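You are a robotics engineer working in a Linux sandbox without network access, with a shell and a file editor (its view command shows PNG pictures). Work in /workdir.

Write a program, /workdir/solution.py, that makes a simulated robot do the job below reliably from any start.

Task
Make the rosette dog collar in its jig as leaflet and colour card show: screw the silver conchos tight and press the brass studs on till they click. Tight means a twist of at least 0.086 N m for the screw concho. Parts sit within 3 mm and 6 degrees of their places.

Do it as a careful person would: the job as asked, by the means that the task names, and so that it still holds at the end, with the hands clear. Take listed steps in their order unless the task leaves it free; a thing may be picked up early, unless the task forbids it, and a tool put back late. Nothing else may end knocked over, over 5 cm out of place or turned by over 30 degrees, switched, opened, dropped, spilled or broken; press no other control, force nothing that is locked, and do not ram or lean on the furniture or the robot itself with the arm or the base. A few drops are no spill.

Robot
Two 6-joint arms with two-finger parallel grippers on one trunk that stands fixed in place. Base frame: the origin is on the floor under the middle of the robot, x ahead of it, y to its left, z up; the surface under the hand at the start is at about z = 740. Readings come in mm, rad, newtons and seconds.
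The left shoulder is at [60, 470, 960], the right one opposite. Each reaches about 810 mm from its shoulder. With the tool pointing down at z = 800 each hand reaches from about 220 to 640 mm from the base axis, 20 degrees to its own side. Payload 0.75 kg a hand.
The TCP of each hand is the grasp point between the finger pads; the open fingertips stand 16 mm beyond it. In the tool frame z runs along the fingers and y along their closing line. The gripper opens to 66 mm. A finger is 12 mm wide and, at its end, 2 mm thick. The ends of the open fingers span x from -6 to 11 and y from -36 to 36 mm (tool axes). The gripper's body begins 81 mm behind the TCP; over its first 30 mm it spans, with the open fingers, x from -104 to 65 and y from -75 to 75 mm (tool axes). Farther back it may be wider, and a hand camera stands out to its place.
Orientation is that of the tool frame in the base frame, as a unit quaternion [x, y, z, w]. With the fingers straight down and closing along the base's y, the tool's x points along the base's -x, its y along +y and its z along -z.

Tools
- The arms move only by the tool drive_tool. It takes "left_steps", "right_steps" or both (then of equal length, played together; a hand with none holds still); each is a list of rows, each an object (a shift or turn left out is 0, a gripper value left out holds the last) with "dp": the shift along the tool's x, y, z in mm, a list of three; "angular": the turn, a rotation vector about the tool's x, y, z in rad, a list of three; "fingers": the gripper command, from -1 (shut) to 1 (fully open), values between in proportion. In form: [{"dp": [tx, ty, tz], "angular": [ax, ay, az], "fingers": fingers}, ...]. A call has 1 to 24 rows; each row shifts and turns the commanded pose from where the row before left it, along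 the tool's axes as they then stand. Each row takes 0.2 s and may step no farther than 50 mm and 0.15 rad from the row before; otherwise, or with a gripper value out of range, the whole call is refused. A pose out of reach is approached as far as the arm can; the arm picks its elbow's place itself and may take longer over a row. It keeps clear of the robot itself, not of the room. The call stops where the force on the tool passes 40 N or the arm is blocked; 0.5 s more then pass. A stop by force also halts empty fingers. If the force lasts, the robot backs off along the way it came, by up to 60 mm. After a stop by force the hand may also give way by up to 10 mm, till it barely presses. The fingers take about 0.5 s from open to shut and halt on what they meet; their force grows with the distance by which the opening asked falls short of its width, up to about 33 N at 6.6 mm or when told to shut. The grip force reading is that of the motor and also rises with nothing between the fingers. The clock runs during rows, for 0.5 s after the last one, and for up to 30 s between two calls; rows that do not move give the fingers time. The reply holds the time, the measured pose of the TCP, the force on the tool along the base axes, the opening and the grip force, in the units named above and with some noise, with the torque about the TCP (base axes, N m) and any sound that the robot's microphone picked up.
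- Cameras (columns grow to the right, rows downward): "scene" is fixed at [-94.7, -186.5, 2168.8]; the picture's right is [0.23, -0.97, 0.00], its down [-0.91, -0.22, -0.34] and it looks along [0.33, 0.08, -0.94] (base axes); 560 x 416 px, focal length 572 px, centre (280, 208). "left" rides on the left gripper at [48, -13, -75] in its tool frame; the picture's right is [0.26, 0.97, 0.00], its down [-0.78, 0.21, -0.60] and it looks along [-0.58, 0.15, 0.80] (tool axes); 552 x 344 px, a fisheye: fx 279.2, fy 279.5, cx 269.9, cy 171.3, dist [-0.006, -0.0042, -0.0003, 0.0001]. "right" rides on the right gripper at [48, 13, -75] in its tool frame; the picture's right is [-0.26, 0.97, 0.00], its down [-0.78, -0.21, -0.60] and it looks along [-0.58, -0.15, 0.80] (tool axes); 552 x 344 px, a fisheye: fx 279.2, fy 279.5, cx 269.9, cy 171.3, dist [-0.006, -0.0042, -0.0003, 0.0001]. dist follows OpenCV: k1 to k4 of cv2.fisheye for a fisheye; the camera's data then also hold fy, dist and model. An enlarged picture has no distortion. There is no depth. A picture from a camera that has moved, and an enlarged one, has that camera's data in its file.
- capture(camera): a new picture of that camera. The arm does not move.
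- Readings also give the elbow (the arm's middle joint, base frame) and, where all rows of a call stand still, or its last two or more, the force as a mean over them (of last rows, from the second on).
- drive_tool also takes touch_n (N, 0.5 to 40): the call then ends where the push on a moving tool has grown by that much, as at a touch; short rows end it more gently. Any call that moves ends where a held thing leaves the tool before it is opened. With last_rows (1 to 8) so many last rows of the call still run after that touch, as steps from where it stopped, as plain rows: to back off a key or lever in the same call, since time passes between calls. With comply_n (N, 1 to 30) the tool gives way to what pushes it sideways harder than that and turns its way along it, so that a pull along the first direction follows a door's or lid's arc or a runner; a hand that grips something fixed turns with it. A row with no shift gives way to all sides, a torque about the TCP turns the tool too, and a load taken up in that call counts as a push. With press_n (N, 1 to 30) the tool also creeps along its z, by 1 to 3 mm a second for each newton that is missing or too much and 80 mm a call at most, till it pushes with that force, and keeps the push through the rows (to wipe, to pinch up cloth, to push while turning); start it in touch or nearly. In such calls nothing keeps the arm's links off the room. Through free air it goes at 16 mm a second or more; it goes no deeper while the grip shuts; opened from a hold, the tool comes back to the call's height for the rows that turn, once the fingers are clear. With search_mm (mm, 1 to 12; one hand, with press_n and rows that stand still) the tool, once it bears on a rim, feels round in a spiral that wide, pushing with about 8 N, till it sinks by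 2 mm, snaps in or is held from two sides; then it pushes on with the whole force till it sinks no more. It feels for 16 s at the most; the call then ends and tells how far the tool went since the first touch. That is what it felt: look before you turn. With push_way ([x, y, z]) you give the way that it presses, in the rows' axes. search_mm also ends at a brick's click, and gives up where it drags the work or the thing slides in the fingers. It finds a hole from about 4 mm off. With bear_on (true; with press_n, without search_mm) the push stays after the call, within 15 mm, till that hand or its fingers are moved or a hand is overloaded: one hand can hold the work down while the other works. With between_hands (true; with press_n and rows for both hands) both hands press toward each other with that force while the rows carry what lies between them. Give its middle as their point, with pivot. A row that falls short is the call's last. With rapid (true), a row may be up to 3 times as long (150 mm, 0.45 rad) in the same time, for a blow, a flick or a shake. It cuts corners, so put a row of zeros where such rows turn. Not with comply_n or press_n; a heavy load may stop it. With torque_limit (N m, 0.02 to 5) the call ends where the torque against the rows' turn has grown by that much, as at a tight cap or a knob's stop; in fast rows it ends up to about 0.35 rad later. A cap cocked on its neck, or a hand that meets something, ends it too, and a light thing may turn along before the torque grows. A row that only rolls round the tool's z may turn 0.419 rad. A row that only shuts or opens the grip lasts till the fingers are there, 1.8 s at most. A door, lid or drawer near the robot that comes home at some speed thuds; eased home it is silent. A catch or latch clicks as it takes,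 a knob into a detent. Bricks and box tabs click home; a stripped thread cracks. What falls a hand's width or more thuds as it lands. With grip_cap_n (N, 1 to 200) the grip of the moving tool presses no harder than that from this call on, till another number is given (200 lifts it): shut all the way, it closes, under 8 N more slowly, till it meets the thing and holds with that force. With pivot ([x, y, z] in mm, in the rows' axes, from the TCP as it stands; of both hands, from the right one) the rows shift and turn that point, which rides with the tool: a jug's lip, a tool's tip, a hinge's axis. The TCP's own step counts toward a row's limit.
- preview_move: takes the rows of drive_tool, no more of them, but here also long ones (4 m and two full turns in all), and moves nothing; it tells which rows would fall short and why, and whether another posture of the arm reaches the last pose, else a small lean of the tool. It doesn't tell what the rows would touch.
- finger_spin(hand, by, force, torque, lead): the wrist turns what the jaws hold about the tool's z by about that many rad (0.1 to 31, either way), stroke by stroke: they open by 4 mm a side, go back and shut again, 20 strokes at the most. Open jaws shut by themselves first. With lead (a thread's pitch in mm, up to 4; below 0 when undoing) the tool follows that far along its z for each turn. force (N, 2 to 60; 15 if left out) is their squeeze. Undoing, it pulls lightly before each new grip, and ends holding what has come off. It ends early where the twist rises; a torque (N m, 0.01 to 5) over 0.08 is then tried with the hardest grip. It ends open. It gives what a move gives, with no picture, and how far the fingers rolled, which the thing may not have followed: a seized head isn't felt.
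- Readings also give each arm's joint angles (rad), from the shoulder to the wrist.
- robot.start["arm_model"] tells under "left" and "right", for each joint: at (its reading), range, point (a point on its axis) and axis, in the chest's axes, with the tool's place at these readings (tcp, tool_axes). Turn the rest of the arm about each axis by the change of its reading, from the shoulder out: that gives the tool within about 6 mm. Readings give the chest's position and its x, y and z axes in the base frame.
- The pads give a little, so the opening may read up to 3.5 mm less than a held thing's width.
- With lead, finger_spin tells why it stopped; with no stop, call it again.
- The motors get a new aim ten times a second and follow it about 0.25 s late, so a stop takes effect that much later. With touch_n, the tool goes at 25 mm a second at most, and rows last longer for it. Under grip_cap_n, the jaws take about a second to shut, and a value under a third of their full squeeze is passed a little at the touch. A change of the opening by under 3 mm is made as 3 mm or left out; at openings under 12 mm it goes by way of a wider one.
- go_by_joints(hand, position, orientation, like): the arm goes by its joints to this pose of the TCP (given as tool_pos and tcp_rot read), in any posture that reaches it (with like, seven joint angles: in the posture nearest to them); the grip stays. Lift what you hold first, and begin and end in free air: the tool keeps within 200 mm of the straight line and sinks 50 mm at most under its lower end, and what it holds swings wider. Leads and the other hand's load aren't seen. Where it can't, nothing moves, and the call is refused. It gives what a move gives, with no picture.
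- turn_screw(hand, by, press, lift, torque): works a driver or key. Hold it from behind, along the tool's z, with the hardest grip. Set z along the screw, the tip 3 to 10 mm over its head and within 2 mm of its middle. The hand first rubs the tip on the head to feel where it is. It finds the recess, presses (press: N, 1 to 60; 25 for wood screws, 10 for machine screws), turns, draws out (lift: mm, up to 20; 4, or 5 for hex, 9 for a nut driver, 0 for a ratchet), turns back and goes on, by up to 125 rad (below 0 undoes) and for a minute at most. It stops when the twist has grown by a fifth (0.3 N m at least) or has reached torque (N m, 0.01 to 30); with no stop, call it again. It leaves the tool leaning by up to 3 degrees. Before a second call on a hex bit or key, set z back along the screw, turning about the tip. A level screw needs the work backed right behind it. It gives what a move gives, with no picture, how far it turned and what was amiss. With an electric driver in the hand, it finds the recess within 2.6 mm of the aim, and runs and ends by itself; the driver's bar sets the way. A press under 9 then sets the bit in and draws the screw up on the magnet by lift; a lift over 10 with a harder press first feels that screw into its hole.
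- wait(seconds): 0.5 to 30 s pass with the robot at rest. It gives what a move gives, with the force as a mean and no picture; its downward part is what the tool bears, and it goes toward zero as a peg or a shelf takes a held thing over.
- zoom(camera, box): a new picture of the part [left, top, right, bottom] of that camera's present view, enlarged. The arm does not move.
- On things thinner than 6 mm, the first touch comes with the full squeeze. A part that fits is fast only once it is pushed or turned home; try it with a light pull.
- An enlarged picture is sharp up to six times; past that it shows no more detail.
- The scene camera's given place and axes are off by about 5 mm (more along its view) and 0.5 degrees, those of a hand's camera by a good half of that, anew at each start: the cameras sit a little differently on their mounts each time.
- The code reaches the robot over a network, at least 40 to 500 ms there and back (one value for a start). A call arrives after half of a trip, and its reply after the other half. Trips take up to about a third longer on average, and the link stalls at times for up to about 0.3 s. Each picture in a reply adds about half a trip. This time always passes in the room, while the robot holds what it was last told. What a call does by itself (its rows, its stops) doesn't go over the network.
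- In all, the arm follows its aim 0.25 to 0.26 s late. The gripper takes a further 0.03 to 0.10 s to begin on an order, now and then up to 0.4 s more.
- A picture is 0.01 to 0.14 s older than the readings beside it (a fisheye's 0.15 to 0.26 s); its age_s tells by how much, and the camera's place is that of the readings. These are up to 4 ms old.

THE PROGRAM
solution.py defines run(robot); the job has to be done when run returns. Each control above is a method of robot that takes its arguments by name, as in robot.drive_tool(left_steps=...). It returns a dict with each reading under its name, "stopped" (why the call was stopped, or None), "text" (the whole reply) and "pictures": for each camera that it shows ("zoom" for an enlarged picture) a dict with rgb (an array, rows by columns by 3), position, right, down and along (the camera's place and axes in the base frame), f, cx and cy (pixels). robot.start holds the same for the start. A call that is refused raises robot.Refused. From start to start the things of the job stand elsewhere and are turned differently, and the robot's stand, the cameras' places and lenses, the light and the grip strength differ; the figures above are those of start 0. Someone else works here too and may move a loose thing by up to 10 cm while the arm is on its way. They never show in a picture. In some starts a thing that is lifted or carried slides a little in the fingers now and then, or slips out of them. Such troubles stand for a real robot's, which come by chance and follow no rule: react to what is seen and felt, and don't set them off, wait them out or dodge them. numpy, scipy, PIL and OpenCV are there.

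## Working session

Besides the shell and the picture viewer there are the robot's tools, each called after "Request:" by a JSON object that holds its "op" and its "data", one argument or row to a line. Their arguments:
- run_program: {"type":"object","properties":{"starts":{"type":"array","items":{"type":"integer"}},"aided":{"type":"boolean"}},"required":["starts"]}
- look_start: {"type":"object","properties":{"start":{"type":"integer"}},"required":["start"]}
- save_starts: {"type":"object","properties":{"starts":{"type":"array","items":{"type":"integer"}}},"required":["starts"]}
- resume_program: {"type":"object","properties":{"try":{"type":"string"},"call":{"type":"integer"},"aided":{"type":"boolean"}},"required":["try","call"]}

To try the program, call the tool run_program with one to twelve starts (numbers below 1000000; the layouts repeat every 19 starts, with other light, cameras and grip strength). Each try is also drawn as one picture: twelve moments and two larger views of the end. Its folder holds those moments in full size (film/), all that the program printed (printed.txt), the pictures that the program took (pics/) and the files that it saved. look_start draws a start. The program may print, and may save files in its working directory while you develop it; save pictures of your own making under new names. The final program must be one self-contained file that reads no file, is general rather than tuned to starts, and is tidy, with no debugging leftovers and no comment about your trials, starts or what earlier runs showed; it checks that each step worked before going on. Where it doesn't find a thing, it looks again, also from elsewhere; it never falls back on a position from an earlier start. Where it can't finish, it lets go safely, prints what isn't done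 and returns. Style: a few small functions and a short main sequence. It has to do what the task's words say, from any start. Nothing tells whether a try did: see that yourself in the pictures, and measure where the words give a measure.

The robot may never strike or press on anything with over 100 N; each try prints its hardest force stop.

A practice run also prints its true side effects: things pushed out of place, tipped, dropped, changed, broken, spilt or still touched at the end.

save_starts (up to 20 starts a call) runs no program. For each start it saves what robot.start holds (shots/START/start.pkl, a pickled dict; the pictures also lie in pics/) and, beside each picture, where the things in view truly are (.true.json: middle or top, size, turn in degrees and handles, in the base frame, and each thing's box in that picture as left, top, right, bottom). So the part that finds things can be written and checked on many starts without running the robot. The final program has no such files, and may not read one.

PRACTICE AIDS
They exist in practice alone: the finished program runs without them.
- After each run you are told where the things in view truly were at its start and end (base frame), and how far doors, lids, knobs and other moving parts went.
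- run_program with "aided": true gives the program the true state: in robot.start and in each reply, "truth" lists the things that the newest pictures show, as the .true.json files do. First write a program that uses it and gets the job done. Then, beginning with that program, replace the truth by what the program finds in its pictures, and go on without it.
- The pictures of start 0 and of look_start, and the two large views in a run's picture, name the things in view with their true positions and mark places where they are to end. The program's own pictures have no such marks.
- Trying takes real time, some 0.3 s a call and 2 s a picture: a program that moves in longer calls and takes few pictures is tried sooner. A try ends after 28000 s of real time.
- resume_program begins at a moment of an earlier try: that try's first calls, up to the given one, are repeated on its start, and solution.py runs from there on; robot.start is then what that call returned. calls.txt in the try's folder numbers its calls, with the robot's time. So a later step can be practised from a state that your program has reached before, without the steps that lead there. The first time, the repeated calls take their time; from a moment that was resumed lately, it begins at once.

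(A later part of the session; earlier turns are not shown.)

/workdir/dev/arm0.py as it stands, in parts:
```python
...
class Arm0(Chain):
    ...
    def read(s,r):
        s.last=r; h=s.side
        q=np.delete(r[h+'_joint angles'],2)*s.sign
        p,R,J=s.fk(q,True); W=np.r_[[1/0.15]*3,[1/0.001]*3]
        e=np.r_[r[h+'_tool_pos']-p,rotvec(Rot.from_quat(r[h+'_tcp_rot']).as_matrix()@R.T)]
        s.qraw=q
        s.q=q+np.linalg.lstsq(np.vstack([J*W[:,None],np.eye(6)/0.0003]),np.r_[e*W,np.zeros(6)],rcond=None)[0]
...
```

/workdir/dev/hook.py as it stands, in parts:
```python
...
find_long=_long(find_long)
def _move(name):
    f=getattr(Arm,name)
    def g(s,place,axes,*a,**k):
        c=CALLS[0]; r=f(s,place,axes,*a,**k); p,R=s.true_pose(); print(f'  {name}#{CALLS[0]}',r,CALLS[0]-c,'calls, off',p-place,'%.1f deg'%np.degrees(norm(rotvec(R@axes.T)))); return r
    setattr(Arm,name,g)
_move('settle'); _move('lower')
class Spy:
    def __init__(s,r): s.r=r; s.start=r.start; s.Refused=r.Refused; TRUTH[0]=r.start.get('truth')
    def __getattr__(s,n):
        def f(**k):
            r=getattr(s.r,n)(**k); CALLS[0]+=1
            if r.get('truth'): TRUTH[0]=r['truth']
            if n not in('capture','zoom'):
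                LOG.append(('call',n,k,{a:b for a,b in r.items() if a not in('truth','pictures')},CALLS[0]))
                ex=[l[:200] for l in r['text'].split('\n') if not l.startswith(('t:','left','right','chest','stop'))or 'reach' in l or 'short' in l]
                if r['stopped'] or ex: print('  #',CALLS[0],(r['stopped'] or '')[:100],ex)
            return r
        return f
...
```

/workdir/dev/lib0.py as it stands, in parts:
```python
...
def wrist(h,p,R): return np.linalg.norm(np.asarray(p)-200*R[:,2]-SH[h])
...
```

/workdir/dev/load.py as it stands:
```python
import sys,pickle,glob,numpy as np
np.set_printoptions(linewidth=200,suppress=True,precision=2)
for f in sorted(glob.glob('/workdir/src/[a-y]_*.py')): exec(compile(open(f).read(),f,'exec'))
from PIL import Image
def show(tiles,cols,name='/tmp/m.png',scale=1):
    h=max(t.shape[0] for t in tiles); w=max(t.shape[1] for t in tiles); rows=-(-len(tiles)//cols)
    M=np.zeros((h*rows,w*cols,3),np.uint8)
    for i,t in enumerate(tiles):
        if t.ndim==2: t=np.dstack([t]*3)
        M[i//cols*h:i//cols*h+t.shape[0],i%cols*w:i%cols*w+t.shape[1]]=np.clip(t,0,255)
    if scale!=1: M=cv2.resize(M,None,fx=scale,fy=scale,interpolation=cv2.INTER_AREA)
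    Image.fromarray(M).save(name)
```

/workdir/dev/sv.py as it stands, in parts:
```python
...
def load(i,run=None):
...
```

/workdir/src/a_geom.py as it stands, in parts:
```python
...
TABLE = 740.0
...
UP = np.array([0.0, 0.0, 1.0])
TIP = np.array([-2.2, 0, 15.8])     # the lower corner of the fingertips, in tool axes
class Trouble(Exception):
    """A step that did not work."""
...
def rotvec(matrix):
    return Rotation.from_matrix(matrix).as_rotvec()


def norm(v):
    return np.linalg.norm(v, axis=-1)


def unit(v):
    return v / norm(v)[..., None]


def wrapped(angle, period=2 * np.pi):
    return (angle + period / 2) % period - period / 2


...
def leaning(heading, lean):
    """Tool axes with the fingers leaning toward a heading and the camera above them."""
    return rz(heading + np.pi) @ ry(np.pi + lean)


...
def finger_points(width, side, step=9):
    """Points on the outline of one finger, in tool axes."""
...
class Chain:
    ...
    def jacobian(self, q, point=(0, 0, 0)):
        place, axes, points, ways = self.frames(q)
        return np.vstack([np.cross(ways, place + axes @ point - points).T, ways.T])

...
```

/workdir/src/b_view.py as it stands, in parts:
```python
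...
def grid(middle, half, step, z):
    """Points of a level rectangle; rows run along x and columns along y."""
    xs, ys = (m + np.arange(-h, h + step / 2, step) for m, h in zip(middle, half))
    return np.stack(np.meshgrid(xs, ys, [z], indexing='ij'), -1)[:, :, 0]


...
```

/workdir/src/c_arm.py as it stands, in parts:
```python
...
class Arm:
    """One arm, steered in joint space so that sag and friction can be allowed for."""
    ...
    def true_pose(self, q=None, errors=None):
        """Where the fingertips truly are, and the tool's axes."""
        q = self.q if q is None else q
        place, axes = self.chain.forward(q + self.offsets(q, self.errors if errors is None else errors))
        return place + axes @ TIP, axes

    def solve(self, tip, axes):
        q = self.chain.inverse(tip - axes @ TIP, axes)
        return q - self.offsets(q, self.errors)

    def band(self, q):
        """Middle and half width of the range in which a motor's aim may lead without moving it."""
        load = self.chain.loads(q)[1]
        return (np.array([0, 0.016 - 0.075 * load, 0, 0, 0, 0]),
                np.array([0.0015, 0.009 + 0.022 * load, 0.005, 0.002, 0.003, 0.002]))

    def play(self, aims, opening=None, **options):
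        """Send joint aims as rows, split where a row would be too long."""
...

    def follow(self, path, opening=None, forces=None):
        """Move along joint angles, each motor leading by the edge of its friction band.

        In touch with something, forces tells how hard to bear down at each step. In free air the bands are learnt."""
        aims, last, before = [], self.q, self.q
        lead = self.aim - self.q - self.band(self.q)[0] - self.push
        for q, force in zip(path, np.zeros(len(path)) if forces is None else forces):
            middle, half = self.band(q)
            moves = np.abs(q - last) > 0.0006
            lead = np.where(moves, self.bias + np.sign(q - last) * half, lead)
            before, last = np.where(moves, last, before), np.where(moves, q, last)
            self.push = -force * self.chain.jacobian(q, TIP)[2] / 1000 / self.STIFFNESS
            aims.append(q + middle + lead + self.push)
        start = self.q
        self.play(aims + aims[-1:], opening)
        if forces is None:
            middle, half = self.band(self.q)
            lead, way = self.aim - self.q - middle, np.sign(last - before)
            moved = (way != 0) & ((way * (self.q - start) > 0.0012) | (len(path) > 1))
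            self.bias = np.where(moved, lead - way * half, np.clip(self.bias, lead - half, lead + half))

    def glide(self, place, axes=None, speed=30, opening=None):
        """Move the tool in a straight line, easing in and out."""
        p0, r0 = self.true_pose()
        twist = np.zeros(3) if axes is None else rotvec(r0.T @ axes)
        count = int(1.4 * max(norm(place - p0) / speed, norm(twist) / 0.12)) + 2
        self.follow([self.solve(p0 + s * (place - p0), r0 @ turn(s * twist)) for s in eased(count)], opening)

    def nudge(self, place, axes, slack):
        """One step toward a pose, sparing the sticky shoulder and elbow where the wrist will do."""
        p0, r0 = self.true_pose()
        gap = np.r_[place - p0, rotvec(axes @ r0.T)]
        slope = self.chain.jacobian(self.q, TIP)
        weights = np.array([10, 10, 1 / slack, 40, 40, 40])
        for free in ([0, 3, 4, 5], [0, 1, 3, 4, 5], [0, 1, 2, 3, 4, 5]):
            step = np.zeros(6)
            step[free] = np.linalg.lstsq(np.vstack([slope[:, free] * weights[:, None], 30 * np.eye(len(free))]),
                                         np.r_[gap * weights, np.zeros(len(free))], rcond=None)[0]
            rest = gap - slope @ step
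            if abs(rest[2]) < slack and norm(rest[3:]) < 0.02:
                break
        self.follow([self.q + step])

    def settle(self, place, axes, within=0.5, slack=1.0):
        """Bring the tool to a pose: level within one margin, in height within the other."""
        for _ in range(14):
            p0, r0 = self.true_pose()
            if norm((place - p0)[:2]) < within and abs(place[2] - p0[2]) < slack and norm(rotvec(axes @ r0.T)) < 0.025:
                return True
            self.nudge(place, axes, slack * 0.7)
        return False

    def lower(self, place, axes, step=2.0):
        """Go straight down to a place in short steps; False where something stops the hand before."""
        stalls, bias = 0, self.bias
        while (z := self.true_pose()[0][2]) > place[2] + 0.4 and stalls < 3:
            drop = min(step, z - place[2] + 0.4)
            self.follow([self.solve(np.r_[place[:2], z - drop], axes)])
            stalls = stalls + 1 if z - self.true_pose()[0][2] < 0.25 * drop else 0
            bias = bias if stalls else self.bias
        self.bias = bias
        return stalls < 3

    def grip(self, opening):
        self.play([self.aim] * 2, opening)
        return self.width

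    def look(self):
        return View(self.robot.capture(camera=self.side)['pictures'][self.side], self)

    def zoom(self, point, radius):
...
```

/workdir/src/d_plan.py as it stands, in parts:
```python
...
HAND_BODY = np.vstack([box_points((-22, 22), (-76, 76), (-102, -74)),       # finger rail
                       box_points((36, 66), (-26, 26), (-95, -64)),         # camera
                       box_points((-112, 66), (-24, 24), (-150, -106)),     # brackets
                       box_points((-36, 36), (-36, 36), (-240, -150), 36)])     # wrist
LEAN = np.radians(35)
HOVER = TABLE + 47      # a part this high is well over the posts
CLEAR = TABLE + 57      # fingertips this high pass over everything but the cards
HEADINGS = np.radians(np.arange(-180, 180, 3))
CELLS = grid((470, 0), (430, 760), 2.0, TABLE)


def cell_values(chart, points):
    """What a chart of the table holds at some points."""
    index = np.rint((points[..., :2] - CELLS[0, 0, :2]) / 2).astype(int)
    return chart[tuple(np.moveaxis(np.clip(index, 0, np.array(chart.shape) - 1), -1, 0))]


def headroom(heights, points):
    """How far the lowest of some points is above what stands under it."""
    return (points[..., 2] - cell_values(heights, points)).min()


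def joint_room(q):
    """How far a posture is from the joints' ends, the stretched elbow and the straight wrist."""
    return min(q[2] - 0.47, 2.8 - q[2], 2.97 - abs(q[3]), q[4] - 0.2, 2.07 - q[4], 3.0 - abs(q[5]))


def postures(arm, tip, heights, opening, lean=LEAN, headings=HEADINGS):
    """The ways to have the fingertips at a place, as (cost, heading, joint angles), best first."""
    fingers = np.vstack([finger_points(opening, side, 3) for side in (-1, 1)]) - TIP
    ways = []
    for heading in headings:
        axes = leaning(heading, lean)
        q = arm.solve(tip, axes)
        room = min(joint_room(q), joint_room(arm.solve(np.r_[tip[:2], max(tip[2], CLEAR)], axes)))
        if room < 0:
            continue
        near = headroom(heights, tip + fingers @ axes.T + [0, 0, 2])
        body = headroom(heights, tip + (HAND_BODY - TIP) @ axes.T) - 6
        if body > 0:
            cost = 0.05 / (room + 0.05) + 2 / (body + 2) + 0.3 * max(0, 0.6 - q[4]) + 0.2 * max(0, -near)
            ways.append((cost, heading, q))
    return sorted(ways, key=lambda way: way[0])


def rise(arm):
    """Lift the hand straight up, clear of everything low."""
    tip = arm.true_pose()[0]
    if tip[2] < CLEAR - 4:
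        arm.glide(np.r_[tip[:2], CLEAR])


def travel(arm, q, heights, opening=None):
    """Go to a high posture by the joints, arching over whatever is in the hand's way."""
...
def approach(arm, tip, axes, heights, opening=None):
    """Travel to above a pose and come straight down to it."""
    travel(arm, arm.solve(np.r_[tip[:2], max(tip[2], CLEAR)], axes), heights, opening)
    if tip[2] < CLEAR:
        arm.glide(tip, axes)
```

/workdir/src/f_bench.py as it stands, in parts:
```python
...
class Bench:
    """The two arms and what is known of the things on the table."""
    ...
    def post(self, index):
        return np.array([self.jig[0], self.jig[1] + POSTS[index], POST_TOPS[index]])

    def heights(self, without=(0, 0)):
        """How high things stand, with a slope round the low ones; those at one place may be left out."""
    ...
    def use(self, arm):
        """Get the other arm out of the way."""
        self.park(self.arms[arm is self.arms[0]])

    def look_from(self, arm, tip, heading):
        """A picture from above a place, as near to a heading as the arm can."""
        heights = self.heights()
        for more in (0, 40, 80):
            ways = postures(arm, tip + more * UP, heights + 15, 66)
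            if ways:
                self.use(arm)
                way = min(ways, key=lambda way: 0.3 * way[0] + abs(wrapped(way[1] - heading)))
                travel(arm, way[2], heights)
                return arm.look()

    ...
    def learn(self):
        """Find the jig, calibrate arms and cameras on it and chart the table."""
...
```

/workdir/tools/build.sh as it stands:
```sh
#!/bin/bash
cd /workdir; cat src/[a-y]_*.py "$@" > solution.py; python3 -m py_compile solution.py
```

```bash
cd /workdir
cat > dev/t28.py <<'E'
exec(open('/workdir/dev/load.py').read())
np.set_printoptions(precision=2,suppress=True,linewidth=200)
L=pickle.load(open('/workdir/runs/032_start8/log.pkl','rb'))
P=[l[2] for l in L if l[0]=='play']
b=np.array([(d['aim']-d['q'])*1000 for d in P[3:110:5]]); s=np.array([(d['aim']-d['q'])*1000 for d in P[4:110:5]])
print([round(np.corrcoef(b[:,j],s[:,j])[0,1],2) for j in range(6)])
L=pickle.load(open('/workdir/runs/033_start8/log.pkl','rb'))
C=[l for l in L if l[0]=='call']
for a,b in list(zip(C,C[1:]))[10:14]: print(b[4],'right still:',np.array(b[3]['right_joint angles'])-a[3]['right_joint angles'], len(b[2].get('left_steps',[])), b[3]['t']-a[3]['t'])
print(C[10][3]['text'])
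E
python3 dev/t28.py
```

```text
[np.float64(0.71), np.float64(0.61), np.float64(0.7), np.float64(0.72), np.float64(0.46), np.float64(0.57)]
306 right still: [0. 0. 0. 0. 0. 0. 0.] 2 2.0
307 right still: [0. 0. 0. 0. 0. 0. 0.] 2 0.900000000000091
308 right still: [0. 0. 0. 0. 0. 0. 0.] 15 3.8999999999999773
309 right still: [0. 0. 0. 0. 0. 0. 0.] 14 3.6000000000000227
t: 598.8
left_tool_pos: [583.1, 112.4, 780.2]
left_tcp_rot: [0.892, -0.351, 0.269, 0.094]
left_force: [16.5, -9.4, -5.9]
left_wrist_torque: [0.07, 0.28, -0.04]
left_grip_width: 29.8
left_gripper_force: 0.1
left_joint angles: [0.576, 0.883, 0.0, 1.237, 0.171, 0.45, 2.834]
left_elbow: [286.0, 322.9, 1104.0]
right_tool_pos: [425.7, -456.9, 1110.7]
right_tcp_rot: [0.88, 0.396, 0.26, -0.016]
right_force: [0.1, -0.5, -0.1]
right_wrist_torque: [0.01, 0.01, -0.05]
right_grip_width: 45.6
right_gripper_force: 0.0
right_joint angles: [-0.12, -0.264, 0.0, 1.773, 0.311, 1.201, 2.126]
right_elbow: [38.9, -468.0, 1264.9]
left joints allow a turn about the tool's z of: [5.934, -0.175]
chest position: [-0.1, -0.1, 960.0]
chest axes: [[1.0, 0.0, 0.0], [0.0, 1.0, 0.0], [0.0, 0.0, 1.0]]
```

```bash
cd /workdir; python3 - <<'E'
p='src/c_arm.py'; s=open(p).read()
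a=s.index('    def follow('); b=s.index('    def glide(')
s=s[:a]+'''    def follow(self, path, opening=None, forces=None):
        """Move along joint angles, each motor leading by the edge of its friction band.

        In touch with something, forces tells how hard to bear down at each step. In free air the bands are learnt."""
        aims, last, runs = [], self.q, np.zeros(6)
        lead = self.aim - self.q - self.band(self.q)[0] - self.push
        for q, force in zip(path, np.zeros(len(path)) if forces is None else forces):
            middle, half = self.band(q)
            step = (q - last) * (np.abs(q - last) > 0.001)
            lead = np.where(step, self.bias + np.sign(step) * half, lead)
            runs, last = runs * (runs * step >= 0) + step, last + step
            self.push = -force * self.chain.jacobian(q, TIP)[2] / 1000 / self.STIFFNESS
            aims.append(q + middle + lead + self.push)
        self.play(aims + aims[-1:], opening)
        if forces is None and np.abs(runs[1:3]).min() > 0.007:
            middle, half = self.band(self.q)
            lead = self.aim - self.q - middle
            self.bias = np.where(np.abs(runs) > half, lead - np.sign(runs) * half, np.clip(self.bias, lead - half, lead + half))

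'''+s[b:]
a=s.index('    def nudge('); b=s.index('    def grip(')
s=s[:a]+'''    def settle(self, place, axes, within=0.5, slack=1.0):
        """Run up to a pose from above and inside until it is met, level within one margin and in height within the other.

        Coming always the same way, every joint stops at the same edge of its friction band."""
        q = self.solve(place, axes)
        inward = unit((self.chain.shoulder - place) * [1, 1, 0])
        run = q - self.solve(place + 5 * UP + 2.5 * inward, axes)
        run = np.copysign(np.maximum(abs(run), [0.0025, 0.009, 0.012, 0.005, 0.005, 0.005]), run)
        for tries in range(10):
            self.follow([q - run, q - run, q - run / 2, q])
            miss = self.true_pose()[0] - place
            if max(norm(miss[:2]) / within, abs(miss[2]) / slack) < 1 + 0.15 * tries:
                return
        raise Trouble('the hand does not come to rest in its place')

    def descend(self, z, force=0):
        """Go straight down to a height, or as far as the soft joints push the hand; gives how far it fell short."""
        tip, axes = self.true_pose()
        shares = np.linspace(0, 1, int((tip[2] - z) / 3) + 3)[1:]
        self.follow([self.solve(tip + s * (z - tip[2]) * UP, axes) for s in shares], None, force * shares)
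        return self.true_pose()[0][2] - z

    def bear(self, force):
        """Bear down with a force where the hand stands; 0 takes the load off."""
        self.follow([self.q] * 2, None, [force] * 2)

'''+s[b:]
open(p,'w').write(s)

p='src/d_plan.py'; s=open(p).read()
s=s.replace("LEAN = np.radians(35)","LEANS = np.radians([35, 42])     # leaning, the hands reach farther and their cameras look straight down")
a=s.index('def joint_room('); b=s.index('def rise(')
s=s[:a]+'''def joint_room(q):
    """How far a posture is from the joints' ends, the stretched elbow and the straight wrist."""
    return min(2 * (1.185 - q[1]), q[2] - 0.62, 2.8 - q[2], 2.97 - abs(q[3]), q[4] - 0.2, 2.07 - q[4], 3.0 - abs(q[5]))


def postures(arm, tip, heights, opening, leans=LEANS, headings=HEADINGS):
    """The ways to have the fingertips at a place, best first."""
    fingers = np.vstack([finger_points(opening, side, 3) for side in (-1, 1)]) - TIP
    ways = []
    for lean, heading in itertools.product(leans, headings):
        axes = leaning(heading, lean)
        q = arm.solve(tip, axes)
        room = joint_room(q)
        if room < 0 or joint_room(arm.solve(np.r_[tip[:2], max(tip[2], CLEAR)], axes)) < -0.03:
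            continue
        near = headroom(heights, tip + fingers @ axes.T + [0, 0, 2])
        body = headroom(heights, tip + (HAND_BODY - TIP) @ axes.T) - 6
        if body > 0:
            strain = 0.05 / (room + 0.05) + 0.6 * max(0, 1.25 - q[2]) + 0.3 * max(0, 0.6 - q[4])
            ways.append(Way(strain + 2 / (body + 2) + 0.2 * max(0, -near) + 0.3 * lean, heading, lean, axes, q))
    return sorted(ways, key=lambda way: way.cost)


'''+s[b:]
s=s.replace("CELLS = grid((470, 0), (430, 760), 2.0, TABLE)\n","CELLS = grid((470, 0), (430, 760), 2.0, TABLE)\nWay = namedtuple('Way', 'cost heading lean axes q')\n")
open(p,'w').write(s)

p='src/f_bench.py'; s=open(p).read()
s=s.replace("postures(arm, tip + more * UP, heights + 15, 66)","postures(arm, tip + more * UP, heights + 15, 66, LEANS[:1])")
s=s.replace("0.3 * way[0] + abs(wrapped(way[1] - heading))","0.3 * way.cost + abs(wrapped(way.heading - heading))").replace("travel(arm, way[2], heights)","travel(arm, way.q, heights)")
open(p,'w').write(s)

p='dev/hook.py'; s=open(p).read()
a=s.index('def _move('); b=s.index('class Spy')
s=s[:a]+'''_settle=Arm.settle
def _se(s,place,axes,*a,**k):
    c=CALLS[0]; _settle(s,place,axes,*a,**k); p,R=s.true_pose(); print(f'  settle#{CALLS[0]}',CALLS[0]-c,'calls',p-place,'%.1f deg q2 %.2f'%(np.degrees(norm(rotvec(R@axes.T))),s.q[2]))
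Arm.settle=_se
_descend=Arm.descend
def _de(s,z,*a,**k):
    p0=s.true_pose()[0]; r=_descend(s,z,*a,**k); print(f'  descend#{CALLS[0]}','by %.1f'%(p0[2]-z),s.true_pose()[0]-np.r_[p0[:2],z]); return r
Arm.descend=_de
'''+s[b:]
open(p,'w').write(s)
E
cat > dev/e23.py <<'E'
def main(robot):
    B=Bench(robot); V=B.learn(); print('jig',B.jig,CALLS)
    a=B.arms[0]; B.use(a); H=B.heights()
    room=2*ndimage.distance_transform_edt(B.bare&(H<=TABLE)); spots=grid((330,300),(50,150),10,TABLE).reshape(-1,3); spot=spots[np.argmax(cell_values(room,spots))]; print(spot,cell_values(room,spot))
    out=[]
    for lean in (0,15,28,42,28,15,0,-15):
        ax=leaning(0.5,np.radians(lean)); approach(a,spot+14*UP,ax,H,20); _settle(a,spot+9*UP,ax); _descend(a,TABLE-4,2); p,R=a.true_pose(); z1=p[2]; a.bear(8); z2=a.true_pose()[0][2]; a.bear(0)
        out.append((lean,round(z1,1),round(z2,1)))
    print(out)
    for i in (4,3,1):
        W=postures(a,B.post(i)+12*UP,H,30)
        if not W: continue
        w=W[0]; approach(a,B.post(i)+25*UP,w.axes,H,30); E=[]; N=[]
        for k in range(10):
            t=B.post(i)+22*UP+np.r_[np.random.randn(2)*2,0]; c=CALLS[0]; _settle(a,t,w.axes); N.append(CALLS[0]-c); e0=a.true_pose()[0]-t; _descend(a,t[2]-3); e1=a.true_pose()[0]-t+3*UP;  _descend(a,t[2]-13); E.append(np.r_[e0,e1,a.true_pose()[0]-t+13*UP]); rise(a)
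        print(i,'lean %.0f'%np.degrees(w.lean),w.q,N,'\n  mean',np.mean(E,0),'\n  sd',np.std(E,0))
E
tools/build.sh dev/hook.py dev/e23.py
```

```text
(no output)
```

Request:
{"op": "run_program", "data": {
  "starts": [8,11,21,13]
}}

```text
start 8: the program crashed; ended at 389 s after 179 calls; force stops 0; side effects: none; picture: runs/036_start8/film.png
truly, at the start (base frame, mm): face strap middle [518.0, -7.0, 756.0], turned -89.0 degrees; large leather rosette middle [498.0, 324.0, 760.0], turned -86.0 degrees; large leather rosette middle [503.0, 266.0, 760.0], turned -86.0 degrees; large leather rosette middle [494.0, 382.0, 760.0], turned -86.0 degrees; small leather rosette middle [443.0, 262.0, 760.0], turned -86.0 degrees; small leather rosette middle [434.0, 377.0, 760.0], turned -86.0 degrees; small leather rosette middle [438.0, 319.0, 760.0], turned -86.0 degrees; screw concho middle [532.0, -299.0, 745.0], turned -35.0 degrees; screw concho middle [452.0, -113.0, 745.0], turned 28.0 degrees; screw concho middle [412.0, -196.0, 745.0], turned 39.0 degrees; brass stud middle [385.0, -58.0, 746.0], turned 134.0 degrees; brass stud middle [440.0, 92.0, 746.0], turned 132.0 degrees; brass stud middle [670.0, -139.0, 746.0], turned 78.0 degrees; brass stud middle [479.0, -274.0, 746.0], turned 138.0 degrees; brass stud middle [412.0, 137.0, 746.0], turned -52.0 degrees; brass stud middle [468.0, 55.0, 746.0], turned -8.0 degrees
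truly, at the end (base frame, mm): face strap middle [518.0, -7.0, 756.0], turned -89.0 degrees; large leather rosette middle [498.0, 324.0, 760.0], turned -86.0 degrees; large leather rosette middle [503.0, 266.0, 760.0], turned -86.0 degrees; large leather rosette middle [494.0, 382.0, 760.0], turned -86.0 degrees; small leather rosette middle [443.0, 262.0, 760.0], turned -86.0 degrees; small leather rosette middle [434.0, 377.0, 760.0], turned -86.0 degrees; small leather rosette middle [438.0, 319.0, 760.0], turned -86.0 degrees; screw concho middle [532.0, -299.0, 745.0], turned -35.0 degrees; screw concho middle [452.0, -113.0, 745.0], turned 28.0 degrees; screw concho middle [412.0, -196.0, 745.0], turned 39.0 degrees; brass stud middle [385.0, -58.0, 746.0], turned 134.0 degrees; brass stud middle [440.0, 92.0, 746.0], turned 132.0 degrees; brass stud middle [670.0, -139.0, 746.0], turned 78.0 degrees; brass stud middle [479.0, -274.0, 746.0], turned 138.0 degrees; brass stud middle [412.0, 137.0, 746.0], turned -52.0 degrees; brass stud middle [468.0, 55.0, 746.0], turned -8.0 degrees
jig [589.96  18.69] [54]
[380. 150. 740.] 20.0
[(0, np.float64(738.8), np.float64(738.8)), (15, np.float64(738.9), np.float64(739.0)), (28, np.float64(739.1), np.float64(739.1)), (42, np.float64(739.3), np.float64(739.3)), (28, np.float64(739.4), np.float64(739.2)), (15, np.float64(739.1), np.float64(739.0)), (0, np.float64(738.5), np.float64(738.5)), (-15, np.float64(741.6), np.float64(741.6))]
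Traceback (most recent call last):
  File "solution.py", line 1225, in run
    try: main(robot)
         ~~~~^^^^^^^
  File "solution.py", line 1242, in main
    t=B.post(i)+22*UP+np.r_[np.random.randn(2)*2,0]; c=CALLS[0]; _settle(a,t,w.axes); N.append(CALLS[0]-c); e0=a.true_pose()[0]-t; _descend(a,t[2]-3); e1=a.true_pose()[0]-t+3*UP;  _descend(a,t[2]-13); E.append(np.r_[e0,e1,a.true_pose()[0]-t+13*UP]); rise(a)
                                                                 ~~~~~~~^^^^^^^^^^^^
  File "solution.py", line 511, in settle
    raise Trouble('the hand does not come to rest in its place')
<run_path>.Trouble: the hand does not come to rest in its place

start 11: the program crashed; ended at 457 s after 187 calls; force stops 0; side effects: none; picture: runs/036_start11/film.png
truly, at the start (base frame, mm): face strap middle [407.0, 3.0, 756.0], turned -95.0 degrees; large leather rosette middle [379.0, 335.0, 760.0], turned -96.0 degrees; large leather rosette middle [373.0, 277.0, 760.0], turned -96.0 degrees; large leather rosette middle [385.0, 392.0, 760.0], turned -96.0 degrees; small leather rosette middle [314.0, 283.0, 760.0], turned -96.0 degrees; small leather rosette middle [325.0, 398.0, 760.0], turned -96.0 degrees; small leather rosette middle [319.0, 340.0, 760.0], turned -96.0 degrees; screw concho middle [423.0, -400.0, 745.0], turned -110.0 degrees; screw concho middle [343.0, -340.0, 745.0], turned 154.0 degrees; screw concho middle [341.0, -84.0, 745.0], turned -14.0 degrees; brass stud middle [384.0, 222.0, 746.0], turned -2.0 degrees; brass stud middle [440.0, -278.0, 746.0], turned 100.0 degrees; brass stud middle [330.0, 113.0, 746.0], turned -107.0 degrees; brass stud middle [303.0, -2.0, 746.0], turned 62.0 degrees; brass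 stud middle [415.0, -238.0, 746.0], turned -72.0 degrees; brass stud middle [291.0, 172.0, 746.0], turned 61.0 degrees
truly, at the end (base frame, mm): face strap middle [407.0, 3.0, 756.0], turned -95.0 degrees; large leather rosette middle [379.0, 335.0, 760.0], turned -96.0 degrees; large leather rosette middle [373.0, 277.0, 760.0], turned -96.0 degrees; large leather rosette middle [385.0, 392.0, 760.0], turned -96.0 degrees; small leather rosette middle [314.0, 283.0, 760.0], turned -96.0 degrees; small leather rosette middle [325.0, 398.0, 760.0], turned -96.0 degrees; small leather rosette middle [319.0, 340.0, 760.0], turned -96.0 degrees; screw concho middle [423.0, -400.0, 745.0], turned -110.0 degrees; screw concho middle [343.0, -340.0, 745.0], turned 154.0 degrees; screw concho middle [341.0, -84.0, 745.0], turned -14.0 degrees; brass stud middle [384.0, 222.0, 746.0], turned -2.0 degrees; brass stud middle [440.0, -278.0, 746.0], turned 100.0 degrees; brass stud middle [330.0, 113.0, 746.0], turned -107.0 degrees; brass stud middle [303.0, -2.0, 746.0], turned 62.0 degrees; brass stud middle [415.0, -238.0, 746.0], turned -72.0 degrees; brass stud middle [291.0, 172.0, 746.0], turned 61.0 degrees
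jig [489.13  20.41] [53]
[360. 170. 740.] 47.41307836451879
[(0, np.float64(739.3), np.float64(739.4)), (15, np.float64(739.5), np.float64(739.3)), (28, np.float64(739.5), np.float64(739.5)), (42, np.float64(740.0), np.float64(739.9)), (28, np.float64(739.6), np.float64(739.6)), (15, np.float64(739.6), np.float64(739.4)), (0, np.float64(739.3), np.float64(739.3)), (-15, np.float64(742.5), np.float64(742.5))]
Traceback (most recent call last):
  File "solution.py", line 1225, in run
    try: main(robot)
         ~~~~^^^^^^^
  File "solution.py", line 1242, in main
    t=B.post(i)+22*UP+np.r_[np.random.randn(2)*2,0]; c=CALLS[0]; _settle(a,t,w.axes); N.append(CALLS[0]-c); e0=a.true_pose()[0]-t; _descend(a,t[2]-3); e1=a.true_pose()[0]-t+3*UP;  _descend(a,t[2]-13); E.append(np.r_[e0,e1,a.true_pose()[0]-t+13*UP]); rise(a)
                                                                 ~~~~~~~^^^^^^^^^^^^
  File "solution.py", line 511, in settle
    raise Trouble('the hand does not come to rest in its place')
<run_path>.Trouble: the hand does not come to rest in its place

start 21: the program crashed; ended at 393 s after 169 calls; force stops 0; side effects: none; picture: runs/036_start21/film.png
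truly, at the start (base frame, mm): face strap middle [507.0, 35.0, 756.0], turned -87.0 degrees; large leather rosette middle [489.0, 305.0, 760.0], turned -92.0 degrees; large leather rosette middle [488.0, 247.0, 760.0], turned -92.0 degrees; large leather rosette middle [491.0, 363.0, 760.0], turned -92.0 degrees; small leather rosette middle [428.0, 249.0, 760.0], turned -92.0 degrees; small leather rosette middle [431.0, 365.0, 760.0], turned -92.0 degrees; small leather rosette middle [429.0, 307.0, 760.0], turned -92.0 degrees; screw concho middle [412.0, -36.0, 745.0], turned -126.0 degrees; screw concho middle [428.0, -282.0, 745.0], turned 111.0 degrees; screw concho middle [596.0, -427.0, 745.0], turned 110.0 degrees; brass stud middle [430.0, 45.0, 746.0], turned 66.0 degrees; brass stud middle [610.0, 303.0, 746.0], turned -113.0 degrees; brass stud middle [451.0, 177.0, 746.0], turned 142.0 degrees; brass stud middle [529.0, -201.0, 746.0], turned 125.0 degrees; brass stud middle [606.0, -277.0, 746.0], turned 8.0 degrees; brass stud middle [494.0, -177.0, 746.0], turned 156.0 degrees
truly, at the end (base frame, mm): face strap middle [507.0, 35.0, 756.0], turned -87.0 degrees; large leather rosette middle [489.0, 305.0, 760.0], turned -92.0 degrees; large leather rosette middle [488.0, 247.0, 760.0], turned -92.0 degrees; large leather rosette middle [491.0, 363.0, 760.0], turned -92.0 degrees; small leather rosette middle [428.0, 249.0, 760.0], turned -92.0 degrees; small leather rosette middle [431.0, 365.0, 760.0], turned -92.0 degrees; small leather rosette middle [429.0, 307.0, 760.0], turned -92.0 degrees; screw concho middle [412.0, -36.0, 745.0], turned -126.0 degrees; screw concho middle [428.0, -282.0, 745.0], turned 111.0 degrees; screw concho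 middle [596.0, -427.0, 745.0], turned 110.0 degrees; brass stud middle [430.0, 45.0, 746.0], turned 66.0 degrees; brass stud middle [610.0, 303.0, 746.0], turned -113.0 degrees; brass stud middle [451.0, 177.0, 746.0], turned 142.0 degrees; brass stud middle [529.0, -201.0, 746.0], turned 125.0 degrees; brass stud middle [606.0, -277.0, 746.0], turned 8.0 degrees; brass stud middle [494.0, -177.0, 746.0], turned 156.0 degrees
jig [591.19  23.44] [52]
[380. 150. 740.] 20.0
[(0, np.float64(738.6), np.float64(738.5)), (15, np.float64(738.8), np.float64(738.8)), (28, np.float64(739.0), np.float64(738.9)), (42, np.float64(739.1), np.float64(739.0)), (28, np.float64(738.9), np.float64(738.7)), (15, np.float64(738.7), np.float64(738.7)), (0, np.float64(738.7), np.float64(738.6)), (-15, np.float64(741.7), np.float64(741.5))]
Traceback (most recent call last):
  File "solution.py", line 1225, in run
    try: main(robot)
         ~~~~^^^^^^^
  File "solution.py", line 1242, in main
    t=B.post(i)+22*UP+np.r_[np.random.randn(2)*2,0]; c=CALLS[0]; _settle(a,t,w.axes); N.append(CALLS[0]-c); e0=a.true_pose()[0]-t; _descend(a,t[2]-3); e1=a.true_pose()[0]-t+3*UP;  _descend(a,t[2]-13); E.append(np.r_[e0,e1,a.true_pose()[0]-t+13*UP]); rise(a)
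                                                                 ~~~~~~~^^^^^^^^^^^^
  File "solution.py", line 511, in settle
    raise Trouble('the hand does not come to rest in its place')
<run_path>.Trouble: the hand does not come to rest in its place

start 13: the program crashed; ended at 240 s after 81 calls; force stops 0; side effects: none; picture: runs/036_start13/film.png
truly, at the start (base frame, mm): face strap middle [394.0, 108.0, 756.0], turned -85.0 degrees; large leather rosette middle [382.0, 413.0, 760.0], turned -82.0 degrees; large leather rosette middle [390.0, 355.0, 760.0], turned -82.0 degrees; large leather rosette middle [374.0, 470.0, 760.0], turned -82.0 degrees; small leather rosette middle [330.0, 347.0, 760.0], turned -82.0 degrees; small leather rosette middle [314.0, 462.0, 760.0], turned -82.0 degrees; small leather rosette middle [322.0, 405.0, 760.0], turned -82.0 degrees; screw concho middle [287.0, 18.0, 745.0], turned 73.0 degrees; screw concho middle [546.0, -229.0, 745.0], turned -146.0 degrees; screw concho middle [419.0, -274.0, 745.0], turned 112.0 degrees; brass stud middle [338.0, 73.0, 746.0], turned 42.0 degrees; brass stud middle [411.0, -103.0, 746.0], turned -168.0 degrees; brass stud middle [363.0, -137.0, 746.0], turned -141.0 degrees; brass stud middle [332.0, 168.0, 746.0], turned -54.0 degrees; brass stud middle [329.0, 281.0, 746.0], turned -69.0 degrees; brass stud middle [305.0, -160.0, 746.0], turned 122.0 degrees
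truly, at the end (base frame, mm): face strap middle [394.0, 108.0, 756.0], turned -85.0 degrees; large leather rosette middle [382.0, 413.0, 760.0], turned -82.0 degrees; large leather rosette middle [390.0, 355.0, 760.0], turned -82.0 degrees; large leather rosette middle [374.0, 470.0, 760.0], turned -82.0 degrees; small leather rosette middle [330.0, 347.0, 760.0], turned -82.0 degrees; small leather rosette middle [314.0, 462.0, 760.0], turned -82.0 degrees; small leather rosette middle [322.0, 405.0, 760.0], turned -82.0 degrees; screw concho middle [287.0, 18.0, 745.0], turned 73.0 degrees; screw concho middle [546.0, -229.0, 745.0], turned -146.0 degrees; screw concho middle [419.0, -274.0, 745.0], turned 112.0 degrees; brass stud middle [338.0, 73.0, 746.0], turned 42.0 degrees; brass stud middle [411.0, -103.0, 746.0], turned -168.0 degrees; brass stud middle [363.0, -137.0, 746.0], turned -141.0 degrees; brass stud middle [332.0, 168.0, 746.0], turned -54.0 degrees; brass stud middle [329.0, 281.0, 746.0], turned -69.0 degrees; brass stud middle [305.0, -160.0, 746.0], turned 122.0 degrees
left hand out of reach, approached as far as the arm can: row 2 (row 2: the arm would meet the robot's body; short by 12.0 mm and 0.0 rad)"]
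  # 72  ["left hand out of reach, approached as far as the arm can: row 1 (row 1: the arm would meet the robot's body; short by 5.0 mm and 0.017 rad)"]
  # 73  ["left hand out of reach, approached as far as the arm can: row 1 (row 1: the arm would meet the robot's body; short by 37.0 mm and 0.017 rad)"]
  # 74  ["left hand out of reach, approached as far as the arm can: row 1 (row 1: the arm would meet the robot's body; short by 41.0 mm and 0.035 rad)"]
  # 75  ["left hand out of reach, approached as far as the arm can: row 1 (row 1: the arm would meet the robot's body; short by 42.0 mm and 0.052 rad)"]
  # 76  ["left hand out of reach, approached as far as the arm can: row 1 (row 1: the arm would meet the robot's body; short by 46.0 mm and 0.07 rad)"]
  # 77  ["left hand out of reach, approached as far as the arm can: row 1 (row 1: the arm would meet the robot's body; short by 24.0 mm and 0.035 rad)"]
  # 78  ["left hand out of reach, approached as far as the arm can: row 1 (row 1: the arm would meet the robot's body; short by 25.0 mm and 0.052 rad)"]
  # 79  ["left hand out of reach, approached as far as the arm can: row 1 (row 1: the arm would meet the robot's body; short by 26.0 mm and 0.052 rad)"]
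  # 80  ["left hand out of reach, approached as far as the arm can: row 1 (row 1: the arm would meet the robot's body; short by 25.0 mm and 0.052 rad)"]
  # 81  ["left hand out of reach, approached as far as the arm can: row 1 (row 1: the arm would meet the robot's body; short by 25.0 mm and 0.052 rad)"]
Traceback (most recent call last):
  File "solution.py", line 1225, in run
    try: main(robot)
         ~~~~^^^^^^^
  File "solution.py", line 1234, in main
    ax=leaning(0.5,np.radians(lean)); approach(a,spot+14*UP,ax,H,20); _settle(a,spot+9*UP,ax); _descend(a,TABLE-4,2); p,R=a.true_pose(); z1=p[2]; a.bear(8); z2=a.true_pose()[0][2]; a.bear(0)
                                                                      ~~~~~~~^^^^^^^^^^^^^^^^
  File "solution.py", line 511, in settle
    raise Trouble('the hand does not come to rest in its place')
<run_path>.Trouble: the hand does not come to rest in its place
```

```bash
cd /workdir; ls src dev tools; wc -l src/*.py
```

```text
dev:
arm0.py
e1.py
e10.py
e11.py
e12.py
e13.py
e14.py
e15.py
e16.py
e17.py
e18.py
e19.py
e2.py
e20.py
e21.py
e22.py
e23.py
e3.py
e4.py
e5.py
e6.py
e7.py
e8.py
e9.py
fit0.py
hook.py
k1.py
kin.py
lib0.py
load.py
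ov.py
sv.py
t1.py
t2.py
t20.py
t21.py
t22.py
t23.py
t24.py
t25.py
t26.py
t27.py
t28.py
t3.py
t4.py
t5.py
t6.py
t7.py
t8.py
t9.py
v1.py
x1.py

src:
a_geom.py
b_view.py
c_arm.py
d_plan.py
e_survey.py
f_bench.py
g_strap.py
h_carry.py

tools:
build.sh
mont.py
par.sh
  151 src/a_geom.py
  253 src/b_view.py
  137 src/c_arm.py
   84 src/d_plan.py
  113 src/e_survey.py
  138 src/f_bench.py
  100 src/g_strap.py
  175 src/h_carry.py
 1151 total
```

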